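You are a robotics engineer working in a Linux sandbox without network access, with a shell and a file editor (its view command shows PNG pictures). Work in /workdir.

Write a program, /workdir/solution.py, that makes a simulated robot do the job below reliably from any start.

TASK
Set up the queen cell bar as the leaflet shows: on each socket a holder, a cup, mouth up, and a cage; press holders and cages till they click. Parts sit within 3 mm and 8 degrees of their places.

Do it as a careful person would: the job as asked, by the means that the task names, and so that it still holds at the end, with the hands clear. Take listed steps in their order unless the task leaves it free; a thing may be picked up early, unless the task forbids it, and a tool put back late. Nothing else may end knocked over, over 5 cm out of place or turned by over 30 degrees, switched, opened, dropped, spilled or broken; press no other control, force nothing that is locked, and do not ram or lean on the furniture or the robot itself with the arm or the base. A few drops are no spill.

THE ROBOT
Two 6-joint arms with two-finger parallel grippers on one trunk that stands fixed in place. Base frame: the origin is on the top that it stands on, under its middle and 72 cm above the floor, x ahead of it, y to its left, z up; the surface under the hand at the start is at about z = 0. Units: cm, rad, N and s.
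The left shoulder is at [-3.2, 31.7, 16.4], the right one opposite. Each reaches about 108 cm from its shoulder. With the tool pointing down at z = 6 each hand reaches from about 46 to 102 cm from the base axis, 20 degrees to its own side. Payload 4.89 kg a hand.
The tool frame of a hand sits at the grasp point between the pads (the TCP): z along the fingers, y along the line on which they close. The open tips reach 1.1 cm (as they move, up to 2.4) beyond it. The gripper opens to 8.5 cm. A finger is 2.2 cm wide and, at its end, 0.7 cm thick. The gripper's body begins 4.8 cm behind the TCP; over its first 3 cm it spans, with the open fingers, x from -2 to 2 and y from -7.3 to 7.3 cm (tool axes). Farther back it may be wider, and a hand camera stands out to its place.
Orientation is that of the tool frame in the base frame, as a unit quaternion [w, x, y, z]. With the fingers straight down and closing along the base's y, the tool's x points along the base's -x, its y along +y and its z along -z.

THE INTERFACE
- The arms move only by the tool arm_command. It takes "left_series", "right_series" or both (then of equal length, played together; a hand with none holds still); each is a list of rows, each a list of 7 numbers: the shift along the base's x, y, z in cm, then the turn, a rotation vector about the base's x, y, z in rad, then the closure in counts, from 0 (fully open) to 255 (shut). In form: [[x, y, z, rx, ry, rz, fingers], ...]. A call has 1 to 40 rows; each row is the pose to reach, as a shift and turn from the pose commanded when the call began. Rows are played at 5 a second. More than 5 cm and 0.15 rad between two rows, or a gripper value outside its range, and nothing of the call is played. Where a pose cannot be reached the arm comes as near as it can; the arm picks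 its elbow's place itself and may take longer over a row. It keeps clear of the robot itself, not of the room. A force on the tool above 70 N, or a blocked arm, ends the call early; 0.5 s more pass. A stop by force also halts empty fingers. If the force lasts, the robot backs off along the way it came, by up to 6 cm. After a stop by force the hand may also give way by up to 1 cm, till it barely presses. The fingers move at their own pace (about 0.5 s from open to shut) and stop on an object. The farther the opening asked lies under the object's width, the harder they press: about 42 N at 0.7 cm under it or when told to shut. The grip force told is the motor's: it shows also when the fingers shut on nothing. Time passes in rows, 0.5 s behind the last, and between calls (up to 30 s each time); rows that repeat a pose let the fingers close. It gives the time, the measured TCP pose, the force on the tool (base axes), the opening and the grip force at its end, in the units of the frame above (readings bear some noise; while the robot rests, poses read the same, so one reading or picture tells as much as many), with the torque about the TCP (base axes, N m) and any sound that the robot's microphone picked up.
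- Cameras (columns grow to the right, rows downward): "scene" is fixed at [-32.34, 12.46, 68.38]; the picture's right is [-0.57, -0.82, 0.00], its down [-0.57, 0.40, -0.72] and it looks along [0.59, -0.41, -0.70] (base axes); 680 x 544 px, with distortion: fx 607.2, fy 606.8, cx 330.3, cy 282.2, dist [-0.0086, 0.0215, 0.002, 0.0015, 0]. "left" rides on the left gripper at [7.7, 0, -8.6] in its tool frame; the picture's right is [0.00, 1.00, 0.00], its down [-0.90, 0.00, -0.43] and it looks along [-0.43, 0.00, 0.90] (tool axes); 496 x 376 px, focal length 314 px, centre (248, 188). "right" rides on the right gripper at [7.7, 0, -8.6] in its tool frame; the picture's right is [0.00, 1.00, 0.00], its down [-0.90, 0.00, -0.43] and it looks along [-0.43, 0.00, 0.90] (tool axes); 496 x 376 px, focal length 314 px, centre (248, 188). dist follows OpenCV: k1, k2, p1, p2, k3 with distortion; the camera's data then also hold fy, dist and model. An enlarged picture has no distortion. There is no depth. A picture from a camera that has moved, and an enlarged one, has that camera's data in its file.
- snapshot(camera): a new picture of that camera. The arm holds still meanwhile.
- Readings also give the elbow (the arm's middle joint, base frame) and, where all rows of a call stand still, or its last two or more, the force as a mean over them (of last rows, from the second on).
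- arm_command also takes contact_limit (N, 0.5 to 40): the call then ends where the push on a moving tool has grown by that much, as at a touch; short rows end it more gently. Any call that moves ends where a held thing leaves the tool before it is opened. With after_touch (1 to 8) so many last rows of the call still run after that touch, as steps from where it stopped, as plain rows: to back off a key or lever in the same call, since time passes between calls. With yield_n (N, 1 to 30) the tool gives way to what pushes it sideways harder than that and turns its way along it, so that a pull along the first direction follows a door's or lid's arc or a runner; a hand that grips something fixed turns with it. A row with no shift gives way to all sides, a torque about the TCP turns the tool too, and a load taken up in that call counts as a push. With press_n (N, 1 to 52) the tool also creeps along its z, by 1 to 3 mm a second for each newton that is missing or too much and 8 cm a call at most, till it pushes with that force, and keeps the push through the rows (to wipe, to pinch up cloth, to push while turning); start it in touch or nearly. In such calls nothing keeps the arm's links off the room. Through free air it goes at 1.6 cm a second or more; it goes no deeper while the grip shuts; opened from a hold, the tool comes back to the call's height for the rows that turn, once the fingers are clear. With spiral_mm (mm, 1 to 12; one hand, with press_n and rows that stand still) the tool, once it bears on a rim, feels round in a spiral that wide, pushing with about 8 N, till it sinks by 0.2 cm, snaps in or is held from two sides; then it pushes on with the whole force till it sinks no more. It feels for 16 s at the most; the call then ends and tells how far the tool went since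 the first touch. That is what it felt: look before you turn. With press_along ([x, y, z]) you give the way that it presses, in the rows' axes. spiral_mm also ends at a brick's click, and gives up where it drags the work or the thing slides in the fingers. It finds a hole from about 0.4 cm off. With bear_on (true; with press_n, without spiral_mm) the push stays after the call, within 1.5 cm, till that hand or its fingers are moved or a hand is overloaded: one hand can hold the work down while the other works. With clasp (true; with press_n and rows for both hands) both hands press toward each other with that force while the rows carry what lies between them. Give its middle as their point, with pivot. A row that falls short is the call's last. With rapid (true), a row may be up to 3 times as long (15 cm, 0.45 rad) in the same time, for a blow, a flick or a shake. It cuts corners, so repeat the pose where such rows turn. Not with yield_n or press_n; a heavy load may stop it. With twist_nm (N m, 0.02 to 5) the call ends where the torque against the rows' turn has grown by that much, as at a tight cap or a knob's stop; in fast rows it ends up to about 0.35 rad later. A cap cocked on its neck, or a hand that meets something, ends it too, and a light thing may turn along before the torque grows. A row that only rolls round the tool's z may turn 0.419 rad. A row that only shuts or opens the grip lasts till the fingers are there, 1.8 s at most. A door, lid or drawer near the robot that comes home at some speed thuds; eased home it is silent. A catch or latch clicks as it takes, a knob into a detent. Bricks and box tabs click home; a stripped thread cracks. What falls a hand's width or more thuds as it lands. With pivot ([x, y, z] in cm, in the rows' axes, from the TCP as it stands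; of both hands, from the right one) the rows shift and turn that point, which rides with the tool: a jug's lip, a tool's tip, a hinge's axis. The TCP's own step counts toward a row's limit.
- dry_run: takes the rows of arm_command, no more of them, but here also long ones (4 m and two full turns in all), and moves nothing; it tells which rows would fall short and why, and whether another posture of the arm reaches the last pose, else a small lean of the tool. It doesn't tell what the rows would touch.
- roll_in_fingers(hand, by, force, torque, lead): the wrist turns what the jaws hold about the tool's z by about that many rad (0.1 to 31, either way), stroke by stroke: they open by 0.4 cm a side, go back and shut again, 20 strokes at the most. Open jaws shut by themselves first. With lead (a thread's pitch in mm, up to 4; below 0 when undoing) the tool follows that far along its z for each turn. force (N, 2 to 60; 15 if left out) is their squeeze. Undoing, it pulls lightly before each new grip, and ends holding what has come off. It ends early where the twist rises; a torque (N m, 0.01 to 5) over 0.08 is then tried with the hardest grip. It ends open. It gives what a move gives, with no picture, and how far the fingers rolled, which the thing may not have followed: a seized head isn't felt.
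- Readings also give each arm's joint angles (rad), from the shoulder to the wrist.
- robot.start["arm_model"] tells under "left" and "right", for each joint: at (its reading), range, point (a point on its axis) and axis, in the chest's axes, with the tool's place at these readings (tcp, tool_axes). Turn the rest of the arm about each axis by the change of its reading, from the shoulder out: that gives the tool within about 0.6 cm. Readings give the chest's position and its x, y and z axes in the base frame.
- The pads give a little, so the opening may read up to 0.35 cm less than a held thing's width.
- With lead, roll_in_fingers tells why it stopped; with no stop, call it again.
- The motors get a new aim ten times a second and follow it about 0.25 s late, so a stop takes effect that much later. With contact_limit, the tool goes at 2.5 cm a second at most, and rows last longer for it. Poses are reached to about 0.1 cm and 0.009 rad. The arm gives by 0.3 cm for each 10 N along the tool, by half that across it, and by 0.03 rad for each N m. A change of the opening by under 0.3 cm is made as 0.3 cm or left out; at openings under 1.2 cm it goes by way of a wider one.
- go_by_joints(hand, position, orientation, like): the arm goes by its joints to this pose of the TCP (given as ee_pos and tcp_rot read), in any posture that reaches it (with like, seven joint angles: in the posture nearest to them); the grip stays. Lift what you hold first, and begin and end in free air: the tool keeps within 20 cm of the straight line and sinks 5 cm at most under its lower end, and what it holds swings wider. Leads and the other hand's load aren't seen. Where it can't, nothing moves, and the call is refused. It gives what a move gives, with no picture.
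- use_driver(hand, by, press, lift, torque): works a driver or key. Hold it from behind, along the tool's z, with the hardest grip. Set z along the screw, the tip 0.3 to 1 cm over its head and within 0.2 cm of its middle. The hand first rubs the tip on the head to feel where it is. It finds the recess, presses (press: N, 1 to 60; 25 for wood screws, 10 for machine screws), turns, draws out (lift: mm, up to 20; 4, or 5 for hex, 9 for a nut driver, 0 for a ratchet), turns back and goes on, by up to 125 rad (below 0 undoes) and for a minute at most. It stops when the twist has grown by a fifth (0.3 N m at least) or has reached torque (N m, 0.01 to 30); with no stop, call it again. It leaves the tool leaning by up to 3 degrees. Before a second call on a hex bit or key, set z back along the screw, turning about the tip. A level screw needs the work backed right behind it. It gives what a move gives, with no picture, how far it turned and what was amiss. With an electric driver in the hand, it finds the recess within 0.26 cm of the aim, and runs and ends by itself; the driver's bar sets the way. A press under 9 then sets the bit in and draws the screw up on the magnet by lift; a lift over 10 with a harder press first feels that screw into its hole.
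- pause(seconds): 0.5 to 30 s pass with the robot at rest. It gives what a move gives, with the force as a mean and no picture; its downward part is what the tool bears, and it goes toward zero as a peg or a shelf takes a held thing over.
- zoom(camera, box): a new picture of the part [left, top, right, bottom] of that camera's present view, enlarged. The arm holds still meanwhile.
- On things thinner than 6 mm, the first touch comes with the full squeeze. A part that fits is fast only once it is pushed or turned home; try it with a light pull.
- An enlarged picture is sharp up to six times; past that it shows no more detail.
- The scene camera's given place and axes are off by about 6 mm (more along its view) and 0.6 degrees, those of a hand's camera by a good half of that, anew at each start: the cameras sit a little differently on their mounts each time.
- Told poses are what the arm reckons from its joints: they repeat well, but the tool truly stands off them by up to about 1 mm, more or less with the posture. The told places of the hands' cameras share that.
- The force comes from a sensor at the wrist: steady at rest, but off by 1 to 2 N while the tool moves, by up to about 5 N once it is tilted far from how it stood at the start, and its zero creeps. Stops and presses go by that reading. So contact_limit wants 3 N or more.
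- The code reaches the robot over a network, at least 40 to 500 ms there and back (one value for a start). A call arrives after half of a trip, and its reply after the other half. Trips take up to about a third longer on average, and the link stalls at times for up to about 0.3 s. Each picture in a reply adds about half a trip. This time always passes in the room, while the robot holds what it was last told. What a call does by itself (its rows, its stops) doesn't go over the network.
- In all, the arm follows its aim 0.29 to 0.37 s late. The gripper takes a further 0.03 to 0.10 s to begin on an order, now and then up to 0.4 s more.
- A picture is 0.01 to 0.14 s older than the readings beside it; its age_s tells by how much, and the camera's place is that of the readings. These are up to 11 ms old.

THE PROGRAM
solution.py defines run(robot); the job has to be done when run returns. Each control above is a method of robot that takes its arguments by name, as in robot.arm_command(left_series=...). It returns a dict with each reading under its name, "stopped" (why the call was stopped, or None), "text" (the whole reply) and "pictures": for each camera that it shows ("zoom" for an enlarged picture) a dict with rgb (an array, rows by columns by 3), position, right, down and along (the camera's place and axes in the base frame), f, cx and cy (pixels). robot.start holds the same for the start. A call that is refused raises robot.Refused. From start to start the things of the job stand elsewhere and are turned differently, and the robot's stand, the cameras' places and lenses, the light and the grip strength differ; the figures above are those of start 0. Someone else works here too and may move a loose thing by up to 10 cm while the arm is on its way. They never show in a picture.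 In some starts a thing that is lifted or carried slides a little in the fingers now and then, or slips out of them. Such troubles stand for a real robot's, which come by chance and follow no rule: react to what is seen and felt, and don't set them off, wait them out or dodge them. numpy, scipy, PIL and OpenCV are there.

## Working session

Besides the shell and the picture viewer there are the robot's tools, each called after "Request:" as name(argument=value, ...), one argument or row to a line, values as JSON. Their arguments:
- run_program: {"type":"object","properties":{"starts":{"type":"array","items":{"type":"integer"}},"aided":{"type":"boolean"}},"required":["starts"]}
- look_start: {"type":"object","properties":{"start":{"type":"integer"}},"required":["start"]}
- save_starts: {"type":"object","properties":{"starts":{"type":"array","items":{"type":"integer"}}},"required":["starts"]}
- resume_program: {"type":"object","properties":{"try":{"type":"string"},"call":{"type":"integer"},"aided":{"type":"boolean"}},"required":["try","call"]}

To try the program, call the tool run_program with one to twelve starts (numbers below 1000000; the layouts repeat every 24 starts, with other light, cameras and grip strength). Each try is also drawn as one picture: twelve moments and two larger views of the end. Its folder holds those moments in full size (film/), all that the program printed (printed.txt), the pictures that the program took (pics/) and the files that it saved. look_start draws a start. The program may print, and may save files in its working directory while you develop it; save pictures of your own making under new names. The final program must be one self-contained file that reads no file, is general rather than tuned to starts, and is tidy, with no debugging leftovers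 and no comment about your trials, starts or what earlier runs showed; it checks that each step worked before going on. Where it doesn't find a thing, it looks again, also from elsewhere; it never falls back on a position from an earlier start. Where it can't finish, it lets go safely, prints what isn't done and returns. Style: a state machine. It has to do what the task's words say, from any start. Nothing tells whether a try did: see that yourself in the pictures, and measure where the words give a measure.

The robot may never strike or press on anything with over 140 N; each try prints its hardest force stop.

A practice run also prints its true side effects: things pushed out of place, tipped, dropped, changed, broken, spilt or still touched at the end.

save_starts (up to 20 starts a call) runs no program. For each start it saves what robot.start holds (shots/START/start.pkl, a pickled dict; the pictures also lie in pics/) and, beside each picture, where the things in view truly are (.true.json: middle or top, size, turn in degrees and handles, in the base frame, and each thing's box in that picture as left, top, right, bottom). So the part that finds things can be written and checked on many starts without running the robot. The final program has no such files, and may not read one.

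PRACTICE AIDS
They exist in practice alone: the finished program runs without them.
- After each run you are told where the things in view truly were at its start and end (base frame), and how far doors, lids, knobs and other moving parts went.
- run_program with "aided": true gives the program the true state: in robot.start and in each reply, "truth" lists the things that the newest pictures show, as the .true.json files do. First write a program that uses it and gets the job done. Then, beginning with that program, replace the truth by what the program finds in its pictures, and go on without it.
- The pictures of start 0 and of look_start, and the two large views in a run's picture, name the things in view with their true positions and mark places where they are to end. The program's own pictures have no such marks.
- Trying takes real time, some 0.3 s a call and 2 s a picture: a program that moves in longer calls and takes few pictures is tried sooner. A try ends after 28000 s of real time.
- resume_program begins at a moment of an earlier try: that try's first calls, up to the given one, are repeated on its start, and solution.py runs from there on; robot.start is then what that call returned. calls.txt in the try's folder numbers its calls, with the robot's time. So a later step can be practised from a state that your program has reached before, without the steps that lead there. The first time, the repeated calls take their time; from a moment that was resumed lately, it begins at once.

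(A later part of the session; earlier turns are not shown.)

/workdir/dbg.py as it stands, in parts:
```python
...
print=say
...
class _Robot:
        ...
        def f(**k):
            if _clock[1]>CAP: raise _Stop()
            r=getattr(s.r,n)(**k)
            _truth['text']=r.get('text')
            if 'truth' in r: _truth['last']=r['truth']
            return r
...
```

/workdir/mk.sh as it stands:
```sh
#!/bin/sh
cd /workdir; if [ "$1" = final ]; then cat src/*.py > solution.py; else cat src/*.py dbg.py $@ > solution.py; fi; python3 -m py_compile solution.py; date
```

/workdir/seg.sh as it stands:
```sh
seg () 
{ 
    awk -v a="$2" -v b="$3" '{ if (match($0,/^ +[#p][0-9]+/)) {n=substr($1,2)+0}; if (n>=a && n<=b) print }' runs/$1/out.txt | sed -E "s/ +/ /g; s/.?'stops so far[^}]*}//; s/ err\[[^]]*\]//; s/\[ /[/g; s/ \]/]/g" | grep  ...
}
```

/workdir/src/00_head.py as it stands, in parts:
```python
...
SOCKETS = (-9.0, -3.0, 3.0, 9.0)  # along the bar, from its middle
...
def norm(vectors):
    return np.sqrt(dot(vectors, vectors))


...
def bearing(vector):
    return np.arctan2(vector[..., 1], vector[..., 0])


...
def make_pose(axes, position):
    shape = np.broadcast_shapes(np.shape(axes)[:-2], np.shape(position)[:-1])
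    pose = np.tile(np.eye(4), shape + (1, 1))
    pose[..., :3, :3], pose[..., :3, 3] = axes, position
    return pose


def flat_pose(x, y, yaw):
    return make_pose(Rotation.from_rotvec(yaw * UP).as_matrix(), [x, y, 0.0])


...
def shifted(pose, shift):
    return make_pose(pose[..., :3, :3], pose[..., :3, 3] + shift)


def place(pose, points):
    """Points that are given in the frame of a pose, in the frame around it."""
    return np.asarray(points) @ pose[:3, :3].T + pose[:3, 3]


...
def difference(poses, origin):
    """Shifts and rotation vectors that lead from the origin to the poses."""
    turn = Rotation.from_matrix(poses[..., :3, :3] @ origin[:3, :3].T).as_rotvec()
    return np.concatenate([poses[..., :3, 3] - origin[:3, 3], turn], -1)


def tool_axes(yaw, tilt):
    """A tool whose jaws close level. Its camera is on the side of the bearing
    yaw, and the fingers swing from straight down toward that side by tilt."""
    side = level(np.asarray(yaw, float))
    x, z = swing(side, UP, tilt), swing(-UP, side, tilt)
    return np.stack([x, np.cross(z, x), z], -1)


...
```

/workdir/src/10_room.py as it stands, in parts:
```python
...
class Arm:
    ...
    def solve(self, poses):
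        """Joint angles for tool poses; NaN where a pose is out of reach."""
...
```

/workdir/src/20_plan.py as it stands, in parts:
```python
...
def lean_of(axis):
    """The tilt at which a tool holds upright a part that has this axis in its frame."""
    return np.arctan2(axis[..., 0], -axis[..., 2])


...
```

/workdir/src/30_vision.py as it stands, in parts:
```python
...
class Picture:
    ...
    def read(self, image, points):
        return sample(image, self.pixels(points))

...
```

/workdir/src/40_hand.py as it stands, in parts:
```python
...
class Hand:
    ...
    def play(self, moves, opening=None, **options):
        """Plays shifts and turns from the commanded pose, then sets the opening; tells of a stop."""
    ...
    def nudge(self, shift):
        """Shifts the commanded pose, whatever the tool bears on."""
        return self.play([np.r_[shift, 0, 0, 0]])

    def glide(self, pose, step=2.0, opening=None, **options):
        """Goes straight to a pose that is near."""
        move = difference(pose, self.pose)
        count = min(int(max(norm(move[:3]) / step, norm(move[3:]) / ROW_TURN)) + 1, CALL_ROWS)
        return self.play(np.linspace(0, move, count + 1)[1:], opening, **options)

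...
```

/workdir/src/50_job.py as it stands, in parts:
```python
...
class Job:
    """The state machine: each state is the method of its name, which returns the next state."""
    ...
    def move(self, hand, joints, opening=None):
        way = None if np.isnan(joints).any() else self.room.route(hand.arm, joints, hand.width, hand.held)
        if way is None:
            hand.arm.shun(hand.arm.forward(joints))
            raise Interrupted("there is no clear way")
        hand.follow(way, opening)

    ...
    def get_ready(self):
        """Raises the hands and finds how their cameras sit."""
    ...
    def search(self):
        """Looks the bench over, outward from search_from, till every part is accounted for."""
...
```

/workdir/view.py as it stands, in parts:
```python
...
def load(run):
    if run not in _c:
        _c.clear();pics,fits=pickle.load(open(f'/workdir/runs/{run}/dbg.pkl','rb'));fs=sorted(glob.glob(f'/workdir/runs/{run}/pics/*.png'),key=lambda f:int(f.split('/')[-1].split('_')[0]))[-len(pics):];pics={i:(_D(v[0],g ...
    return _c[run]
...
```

```bash
cd /workdir && cat > ex/h6.py <<'E'
exec(open('/workdir/view.py').read().split("if __name")[0])
import re
V=lambda k,x:np.array(re.search(k+r'\[(.*?)\]',x)[1].split(),float)
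O=[]
for run in sorted(sum([glob.glob(f'runs/{p}_*/dbg.pkl') for p in sys.argv[1:]],[])):
    run=run.split('/')[1];pics,fits=load(run);H={f[2]:f[3] for f in fits if f[0]=='held'};FH={f[2]:f[4][0] for f in fits if f[0]=='fit_held'}
    L=open(f'runs/{run}/out.txt').read().split('\n')
    for i,l in enumerate(L):
        if l.startswith('APPROACH'): ap=l
        if ' bar True' in l: bar=flat_pose(*V('True ',l),np.radians(float(l.split()[-1])))
        if l.startswith('INSERT') and 'holder' in ap and 'TRUE held' in L[i-1]:
            j=i+1
            while L[j].startswith(' '): j+=1
            if not L[j].startswith('RELEASE'): continue
            k=j
            while k<len(L)-1 and not L[k].startswith(('CHOOSE','SEARCH')): k+=1
            T=[x for x in L[j:k] if 'TRUE seated' in x]
            if len(T)<2 or V(' d',T[-1])[2]>.15: continue
            n=int(l.split()[2][1:]);g,pose,t=H[n];s=place(bar,[SOCKETS[int(re.search(r'sock (\d)',ap)[1])],0,0])
            if abs(lean_of(pose[2,:3]))>.35: continue
            lows=[V('low',x) for x in L[i+1:j] if 'low[' in x];Fs=[V(' F',x) for x in L[i+1:j] if 'low[' in x]
            R=flat_pose(0,0,bearing(pose[:3,0]))[:3,:2];sock=s+V(' d',T[-1]);hd=V(' d',L[i-1]);f=max(Fs,key=lambda f:f[2])
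            O.append([*((lows[0]-s)@R),*(hd@R),*((sock-s)@R),*((hd-sock+s)@R),*((lows[0]+hd-sock)@R),*((lows[-1]-lows[0])@R),*((np.array(t['centre'])-FH[n].centre-sock+s)@R),*(f@R/f[2]),V(' d',T[0])[2],int(re.search(r'tilt (\d+)',T[0])[1]),lows[0][2],lows[-1][2]])
O=np.array(O);np.save('/tmp/O.npy',O);print(len(O),'pose | held | bar | meas | total | drift | meas by seen | F');np.set_printoptions(precision=3,suppress=True,linewidth=200)
print(O.mean(0));print(O.std(0));np.set_printoptions(precision=2)
print(O[O[:,16]>.65][:,[0,1,6,7,8,9,10,11,14,15,16,17,18,19]]);G=O[O[:,16]<.65];print(G.mean(0),G.std(0),sep='\n')
E
python3 ex/h6.py 013 014 015 016
```

```text
23 pose | held | bar | meas | total | drift | meas by seen | F
[ 0.002 -0.03   0.001 -0.012 -0.044 -0.151  0.045  0.139  0.048  0.109 -0.02   0.012 -0.017  0.135  0.021  0.108  0.522 11.     4.309  4.204]
[ 0.047  0.045  0.085  0.041  0.197  0.705  0.174  0.714  0.178  0.709  0.045  0.033  0.171  0.714  0.146  0.141  0.125 37.852  0.128  0.117]
[[-0.07 -0.03 -0.04  0.01 -0.11 -0.02  0.05  0.04  0.04  0.13  0.8   6.    4.43  4.32]]
[ 0.01 -0.03  0.   -0.01 -0.05 -0.16  0.05  0.14  0.05  0.11 -0.02  0.01 -0.01  0.14  0.02  0.11  0.51 11.23  4.3   4.2 ]
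[ 0.04  0.05  0.09  0.04  0.2   0.72  0.18  0.73  0.18  0.72  0.04  0.03  0.17  0.73  0.15  0.14  0.11 38.69  0.13  0.12]
```

```bash
cd /workdir && . ./seg.sh; seg 014_start6 124 148 120 | head -40
```

```text
 #124 l n4 at[24.85 32.66 8.07] F[0.4 0.8 -1.9] w1.81/32 low[24.67 32.99 5.01] 
ALIGN t=221 #124 [1, 1, 1, 0] loose 8 
 #125 l n20 at[28. -3.98 8.5] F[0.7 0.2 0.] w1.81/32 low[28.35 -3.99 5.44] 
 p126 bar True [28.38 5.02] -90.10
 #127 l n1 at[28.01 -3.99 8.63] F[0.6 0.3 -0.1] w1.81/32 low[28.36 -4. 5.57] 
 p128 fit_held holder [28.36 -4. 6.52] [0. 0. 1.] found 0.71 d[-0.01 -0. 0.] 0.0deg
 TRUE held holder d[0.04 -0. 0.05] tilt 0 yaw -23.0
 OFFSET [-0.17 -0.11 0.]
 #129 l n1 at[27.84 -4.09 8.49] F[0.9 -0.2 0.1] w1.81/32 low[28.21 -4.06 5.43] 
INSERT t=230 #129 [1, 1, 1, 0] loose 8 
 #130 l n9 at[27.82 -4.07 7.52] F[0.6 0. 1.] w1.81/32 low[28.17 -4.08 4.46] {'stopped': 'touch'}
 #131 l n1 at[27.84 -4.08 7.5] F[0.5 0.7 4.7] w1.81/32 low[28.19 -4.09 4.44] 
 #132 l n1 at[27.89 -4.08 7.43] F[0. 1.4 7.2] w1.81/32 low[28.25 -4.09 4.37] 
 #133 l n1 at[27.92 -4.09 7.41] F[-0.3 1.9 9.8] w1.81/32 low[28.29 -4.1 4.35] 
 #134 l n1 at[27.91 -4.08 7.4] F[1.7 0.8 11.4] w1.81/32 low[28.29 -4.1 4.34] 
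 #135 l n1 at[27.9 -4.07 7.41] F[2.1 -0.8 4.1] w1.81/32 low[28.27 -4.08 4.35] 
RELEASE t=240 #135 [1, 1, 1, 0] loose 8 
 #136 l n1 at[27.84 -4.06 7.24] F[0.7 0.2 -0.1] w2.75/0 
 #137 l n5 at[27.86 -4.07 13.29] F[1.1 0. -0.7] w2.75/0 
VERIFY t=243 #137 [1, 1, 1, 0] loose 8 
 p138 fit_part holder [28.15 -4.03 5.6] [-0.07 0.06 1.] found 0.94 d[-0.22 -0.04 0.9] 5.2deg
 TRUE seated3 holder d[-0.06 -0.12 0.8] tilt 5 yaw -23.0
PUSH_HOME t=243 #138 [1, 1, 1, 0] loose 8 
 #139 l n5 at[28.39 -3.97 10.64] F[0.2 0.3 0.1] w0.72/0 
 #140 l n13 at[28.29 -4.03 8.78] F[0.3 0.3 0.7] w0.72/0 {'stopped': 'touch'}
 #141 l n1 at[28.36 -4.04 8.65] F[0.9 2. 9.7] w0.72/0 
 #142 l n1 at[28.51 -4.03 8.45] F[2.6 2.5 15.9] w0.72/1 
 #143 l n1 at[28.55 -4.04 8.05] F[3.4 2.5 17.3] w0.76/1 {'heard': 'snap'}
 #144 l n1 at[28.49 -4.01 8.08] F[3. 0.3 5.] w0.72/0 
 #145 l n4 at[28.22 -3.93 12.91] F[0.3 0.3 -0.1] w3.33/0 
VERIFY t=257 #145 [1, 1, 1, 0] loose 8 
 p146 fit_part holder [28.35 -4.01 4.73] [-0.01 0. 1.] found 0.96 d[-0.01 -0.03 0.03] 0.7deg
 TRUE seated3 holder d[0.14 -0.02 0.] tilt 1 yaw -23.0
REVIEW t=257 #146 [1, 1, 1, 1] loose 8 
 #147 l n6 at[20.84 5.1 21.13] F[0.6 -0.3 -0.2] w8.51/0 
 p148 fit_part holder [28.39 13.93 4.69] [0. -0. 1.] found 0.98 d[-0. -0.08 -0.01] 0.1deg
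 TRUE seated0 holder d[0.1 -0.02 0.] tilt 0 yaw -12.0
```

```bash
cd /workdir && python3 - <<'E'
s=open('ex/h6.py').read()
s=s.replace("and 'TRUE held' in L[i-1]:","and any('TRUE held' in x for x in L[i-3:i]):\n            q=max(k for k in range(i-3,i) if 'TRUE held' in L[k]);forced=q<i-1")
s=s.replace("if len(T)<2 or V(' d',T[-1])[2]>.15: continue","if not T: continue\n            ok=V(' d',T[-1])[2]<.15 and norm(V(' d',T[-1]))<.5")
s=s.replace("n=int(l.split()[2][1:]);","n=int(L[q-1].split()[0][1:]);").replace("            if abs(lean_of(pose[2,:3]))>.35: continue\n","").replace("L[i-1]);f","L[q]);f")
s=s.replace("lows[-1][2]])","lows[-1][2],np.degrees(lean_of(pose[2,:3])),ok,forced,int(run[1:3]),int(run[9:]),n])")
s=s[:s.index('O=np.array')]+'''O=np.array(O);np.save('/tmp/O.npy',O);print(len(O),'pose | held | bar | meas | total | drift | meas by seen | F');np.set_printoptions(precision=2,suppress=True,linewidth=200)
for nm,m in (('upright',abs(O[:,20])<20),('lean',abs(O[:,20])>=20)):
    G=O[m&(O[:,21]>0)];print(nm,len(G));print(G.mean(0)[:16]);print(G.std(0)[:16]);G=G[G[:,22]==0];print(len(G),G.std(0)[:2],G.mean(0)[:2])
print(O[((O[:,16]>.65)|(O[:,17]>4))&(O[:,22]==0)][:,[0,1,2,3,4,5,10,11,16,17,18,19,20,21,23,24,25]])
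'''
open('ex/h6.py','w').write(s)
E
python3 ex/h6.py 013 014 015 016
```

```text
64 pose | held | bar | meas | total | drift | meas by seen | F
upright 41
[-0.   -0.   -0.01 -0.01 -0.02 -0.01  0.01 -0.    0.01 -0.01 -0.02 -0.01 -0.03 -0.01  0.03  0.07]
[0.1  0.1  0.07 0.04 0.06 0.05 0.07 0.06 0.11 0.12 0.06 0.05 0.07 0.06 0.15 0.15]
22 [0.05 0.05] [ 0.   -0.03]
lean 21
[ 0.01 -0.02 -0.   -0.01 -0.04 -0.02  0.04  0.01  0.05 -0.02 -0.01  0.01  0.    0.01  0.01 -0.01]
[0.07 0.08 0.09 0.03 0.08 0.07 0.09 0.08 0.11 0.06 0.06 0.04 0.1  0.08 0.2  0.14]
17 [0.04 0.04] [ 0.02 -0.02]
[[  0.03  -0.01   0.29  -0.02   0.04  -0.07   0.04   0.02   0.7   21.     4.69   4.67 -39.27   1.    15.    12.   247.  ]
 [ -0.07  -0.03  -0.05  -0.01  -0.01  -0.01   0.05   0.04   0.8    6.     4.43   4.32   0.29   1.    15.     4.    90.  ]
 [ -0.03   0.02   0.11   0.01  -0.08   0.07  -0.01   0.05   0.8    4.     4.52   4.5  -27.89   1.    15.     4.   201.  ]
 [  0.1   -0.08  -0.19   0.05   0.     0.01  -0.03  -0.02   0.5    7.     4.07   3.98   0.13   1.    16.    10.   122.  ]
 [ -0.03   0.08  -0.12   0.06  -0.08  -0.28  -0.01  -0.04   0.8   10.     4.38   4.29 -18.09   0.    16.    21.    95.  ]
 [  0.05  -0.02  -0.05   0.01  -0.13  -0.05  -0.07   0.01   0.8    9.     4.44   4.33 -28.13   1.    16.     4.   282.  ]
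 [  0.01  -0.06  -0.13   0.03  -0.93  -3.45  -0.08   0.02   0.4   57.     4.37   4.27   0.07   0.    16.     7.   142.  ]
 [ -0.04  -0.09  -0.07  -0.06  -0.08  -0.04  -0.    -0.01   0.1  180.     3.79   3.79   0.22   1.    16.     7.   211.  ]]
```

```bash
cd /workdir && cat > ex/rep.py <<'E'
def run(robot):
    np.set_printoptions(precision=0,suppress=True,linewidth=220)
    J=Job(robot);J.get_ready();h=J.hands[0];rng=np.random.default_rng(1)
    P=make_pose(tool_axes(np.pi,0.),[28.5,5,20]);J.move(h,h.arm.solve(P))
    for gain in (0,0,0,.5,.5,.5,1,1,1):
        T=shifted(P,np.r_[rng.normal(0,.1,2),0]);h.glide(P);h.glide(T);E=[(h.pose-T)[:2,3]]
        for k in range(7):
            h.nudge(np.r_[-gain*E[-1],-.25]);E.append((h.pose-T)[:2,3])
        h.play(np.linspace(0,[0,0,-.6,0,0,0],4)[1:],contact_limit=4.);E.append((h.pose-T)[:2,3])
        builtins.print(gain,*(100*np.array(E).T),np.degrees(difference(h.pose,T)[3:])*10)
E
./mk.sh ex/rep.py
```

```text
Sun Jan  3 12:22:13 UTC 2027
```

Request:
run_program(
  starts=[30],
  aided=true,
)

```text
start 30: the program ran to its end; ended at 115 s after 99 calls; force stops 0; side effects: none; picture: runs/019_start30/film.png
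truly, at the start (base frame, cm): cell cup middle [41.6, -2.6, 0.8], turned -78.0 degrees; cell cup middle [4.4, 10.0, 0.8], turned -72.0 degrees; cell cup middle [37.8, 15.5, 0.8], turned 104.0 degrees; cell cup middle [43.1, 13.4, 0.8], turned -15.0 degrees; cell cage middle [38.1, -15.0, 1.4], turned -115.0 degrees; cell cage middle [18.8, -11.6, 1.4], turned 132.0 degrees; cup holder middle [20.6, 16.2, 1.0], turned 139.0 degrees; cell cage middle [5.3, -12.1, 1.4], turned 148.0 degrees; cup holder middle [19.7, 10.7, 1.0], turned -146.0 degrees; cell cage middle [9.8, -25.7, 1.4], turned 46.0 degrees; cell bar leaflet middle [65.2, 7.0, 13.3], turned -94.0 degrees; queen cell bar middle [28.5, 5.0, 4.2], turned -90.0 degrees
truly, at the end (base frame, cm): cell cup middle [41.6, -2.6, 0.8], turned -78.0 degrees; cell cup middle [4.4, 10.0, 0.8], turned -72.0 degrees; cell cup middle [37.8, 15.5, 0.8], turned 104.0 degrees; cell cup middle [43.1, 13.4, 0.8], turned -15.0 degrees; cup holder middle [24.7, 33.0, 1.0], turned 97.0 degrees; cell cage middle [38.1, -15.0, 1.4], turned -115.0 degrees; cup holder middle [33.8, 30.1, 1.0], turned 33.0 degrees; cell cage middle [18.8, -11.6, 1.4], turned 132.0 degrees; cup holder middle [20.6, 16.2, 1.0], turned 139.0 degrees; cell cage middle [5.3, -12.1, 1.4], turned 148.0 degrees; cup holder middle [19.7, 10.7, 1.0], turned -146.0 degrees; cell cage middle [9.8, -25.7, 1.4], turned 46.0 degrees; queen cell bar middle [28.5, 5.0, 4.2], turned -90.0 degrees; cell bar leaflet middle [65.2, 7.0, 13.3], turned -94.0 degrees
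0 [-1. -2. -0. -0. -3. -3. -1. -4. -3.] [-5. -5. -6. -4. -5. -4. -7. -5. -3.] [ 1. -3. -1.]
0 [4. 3. 4. 5. 6. 4. 5. 4. 6.] [-4. -5. -5. -6. -4. -3. -2. -4. -3.] [ 3. -0. -1.]
0 [3. 3. 3. 6. 4. 4. 5. 6. 7.] [ 2.  3. -0.  1. -0. -0. -0.  2. -1.] [ 5. -0. -1.]
0.5 [ 3.  3. -4. -1. -1. -3.  1. -1. -3.] [ -2.  -2.   4.   5. -12.   3.   2.   2.   1.] [-3.  0.  5.]
0.5 [ 3. -3. -2. -4.  3. -2. -3.  1.  0.] [-7.  1. -2. -2.  6. -1. -1. -6. -7.] [-3.  0. -1.]
0.5 [-1.  6. -2.  1.  1.  2.  2.  1.  2.] [ 1. -7.  1.  5.  2.  2.  1. -0.  3.] [-3.  0. -1.]
1 [ 1. -8. -1.  9.  0. -7.  8.  1.  1.] [ 4. -5.  5. -3.  4. -2. -5.  2.  4.] [-3.  0. -1.]
1 [ -1.   7.  -8.   6.   2. -10.   9.  -5.  -5.] [-4.  1.  3.  2. -5.  2.  1. -1.  1.] [-3.  0. -1.]
1 [ 4. -2.  2.  3. -7.  3.  3. -6. -2.] [-5.  4. -2. -2.  6. -3. -1.  6.  3.] [0. 3. 3.]
```

```bash
cd /workdir && cat runs/019_start30/printed.txt
```

```text
0 [-1. -2. -0. -0. -3. -3. -1. -4. -3.] [-5. -5. -6. -4. -5. -4. -7. -5. -3.] [ 1. -3. -1.]
0 [4. 3. 4. 5. 6. 4. 5. 4. 6.] [-4. -5. -5. -6. -4. -3. -2. -4. -3.] [ 3. -0. -1.]
0 [3. 3. 3. 6. 4. 4. 5. 6. 7.] [ 2.  3. -0.  1. -0. -0. -0.  2. -1.] [ 5. -0. -1.]
0.5 [ 3.  3. -4. -1. -1. -3.  1. -1. -3.] [ -2.  -2.   4.   5. -12.   3.   2.   2.   1.] [-3.  0.  5.]
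0.5 [ 3. -3. -2. -4.  3. -2. -3.  1.  0.] [-7.  1. -2. -2.  6. -1. -1. -6. -7.] [-3.  0. -1.]
0.5 [-1.  6. -2.  1.  1.  2.  2.  1.  2.] [ 1. -7.  1.  5.  2.  2.  1. -0.  3.] [-3.  0. -1.]
1 [ 1. -8. -1.  9.  0. -7.  8.  1.  1.] [ 4. -5.  5. -3.  4. -2. -5.  2.  4.] [-3.  0. -1.]
1 [ -1.   7.  -8.   6.   2. -10.   9.  -5.  -5.] [-4.  1.  3.  2. -5.  2.  1. -1.  1.] [-3.  0. -1.]
1 [ 4. -2.  2.  3. -7.  3.  3. -6. -2.] [-5.  4. -2. -2.  6. -3. -1.  6.  3.] [0. 3. 3.]
```

```bash
cd /workdir && . ./seg.sh; seg 016_start21 92 124 125 | grep -v with_ends; python3 ex/b1.py 016; python3 view.py 4 340 016_start21 93 95 104 123
```

```text
 #92 l n8 at[20.41 -16.18 8.59] F[-0.7 0.2 -0.7] w1.76/28 low[20.66 -15.94 5.49] 
 p93 bar True [27.06 -22.33] -45.11
 #94 l n1 at[20.43 -16.17 8.59] F[-0.3 0.2 -0.7] w1.76/28 low[20.68 -15.93 5.49] 
 p95 fit_held holder [20.64 -15.96 6.46] [-0. 0. 1.] found 0.72 d[-0.01 -0. 0.] 0.0deg
 TRUE held holder d[0.13 0.04 -0.08] tilt 0 yaw -145.0
INSERT t=134 #95 [0, 0, 0, 0] loose 11 
 #96 l n9 at[20.55 -16.23 7.48] F[-0.4 -0.2 -0.1] w1.76/28 low[20.79 -15.99 4.38] {'stopped': 'touch'}
 #97 l n1 at[20.56 -16.24 7.49] F[-0.6 0.9 4.7] w1.76/28 low[20.8 -16. 4.39] 
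 #98 l n1 at[20.55 -16.23 7.47] F[0.1 -0.6 5.9] w1.76/28 low[20.81 -16. 4.37] 
 #99 l n1 at[20.54 -16.23 7.41] F[-1.2 2.8 8.7] w1.76/28 low[20.79 -15.98 4.31] 
 #100 l n1 at[20.52 -16.21 7.38] F[-1.9 3.8 11.7] w1.76/28 low[20.77 -15.95 4.28] 
 #101 l n1 at[20.52 -16.19 7.39] F[-0.7 1. 2.3] w1.76/28 low[20.77 -15.95 4.29] 
RELEASE t=143 #101 [0, 0, 0, 0] loose 11 
 #102 l n1 at[20.49 -16.2 7.29] F[-0.3 0. -0.5] w2.8/0 
 #103 l n4 at[20.51 -16.17 13.34] F[-1. -0.1 -1.3] w2.8/0 
VERIFY t=146 #103 [0, 0, 0, 0] loose 11 
 p104 fit_part holder [20.62 -15.63 5.22] [-0.1 0.06 0.99] found 0.67 d[-0.09 0.32 0.52] 6.6deg
 TRUE seated0 holder d[-0.11 0.15 0.8] tilt 10 yaw -147.0
PUSH_HOME t=146 #104 [0, 0, 0, 0] loose 11 
 #105 l n6 at[20.77 -16.02 10.61] F[0.7 0. -0.1] w0.81/0 
 #106 l n13 at[20.73 -15.93 8.68] F[-0.4 0.6 0.4] w0.81/0 {'stopped': 'touch'}
 #107 l n1 at[20.74 -15.95 8.66] F[-0.4 1.5 6.2] w0.81/1 
 #108 l n1 at[20.76 -15.97 8.62] F[-1.1 3.5 12.7] w0.81/1 
 #109 l n1 at[20.61 -15.85 8.31] F[-3.4 4.9 13.8] w0.84/3 
 #110 l n1 at[20.6 -15.86 8.27] F[-3.4 7.4 19.3] w0.87/4 
 #111 l n1 at[20.51 -15.81 8.19] F[-4.3 8.7 25.9] w0.87/4 
 #112 l n1 at[20.52 -15.78 8.16] F[-5.5 8.2 30.9] w0.87/4 
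 #113 l n1 at[20.5 -15.76 8.16] F[-3.1 7.9 37.8] w0.87/3 
 #114 l n1 at[20.51 -15.76 8.16] F[-3.3 9.7 44.8] w0.87/4 
 #115 l n1 at[20.5 -15.68 8.15] F[-5.1 6.3 47.] w0.87/24 
 #116 l n1 at[20.49 -15.68 8.15] F[-2.6 7.7 49.3] w0.87/24 
 #117 l n1 at[20.49 -15.67 8.14] F[-2. 6.5 53.2] w0.87/24 
 #118 l n1 at[20.48 -15.66 8.18] F[2.8 -3.8 14.9] w0.84/22 
 #119 l n1 at[20.47 -15.56 8.46] F[1.7 -1.9 10.] w0.08/10 
 #120 l n1 at[20.36 -15.46 8.57] F[0.1 0.3 7.5] w0.17/0 
 #121 l n1 at[20.36 -15.46 8.65] F[-0.2 1.2 2.8] w0.73/0 {'stopped': 'the held thing left the tool'}
 #122 l n4 at[20.76 -15.91 13.12] F[0.8 0.5 -0.4] w3.33/0 
VERIFY t=172 #122 [0, 0, 0, 0] loose 11 
 p123 fit_part holder [20.07 -15.95 5.63] [-0.03 0. 1.] found 0.48 d[-0.64 0. 0.93] 1.8deg
 TRUE seated0 holder d[-0.21 0.25 0.3] tilt 22 yaw -141.0
 #124 l n6 at[15.42 -21.09 20.96] F[-0.4 -0.2 -1.] w8.51/0 
29
[0.04 0.15 0.05 0.17 0.05 0.1  0.04 0.46 0.04 0.11]
[[0.03 0.09 0.03 0.11 0.05 0.05 0.02 0.46 0.03 0.05]
 [0.07 0.2  0.08 0.23 0.08 0.18 0.06 0.6  0.08 0.21]
 [0.1  0.51 0.1  0.53 0.12 0.31 0.08 0.6  0.09 0.34]]
[0.04 0.11] [0.04 0.1 ]
```

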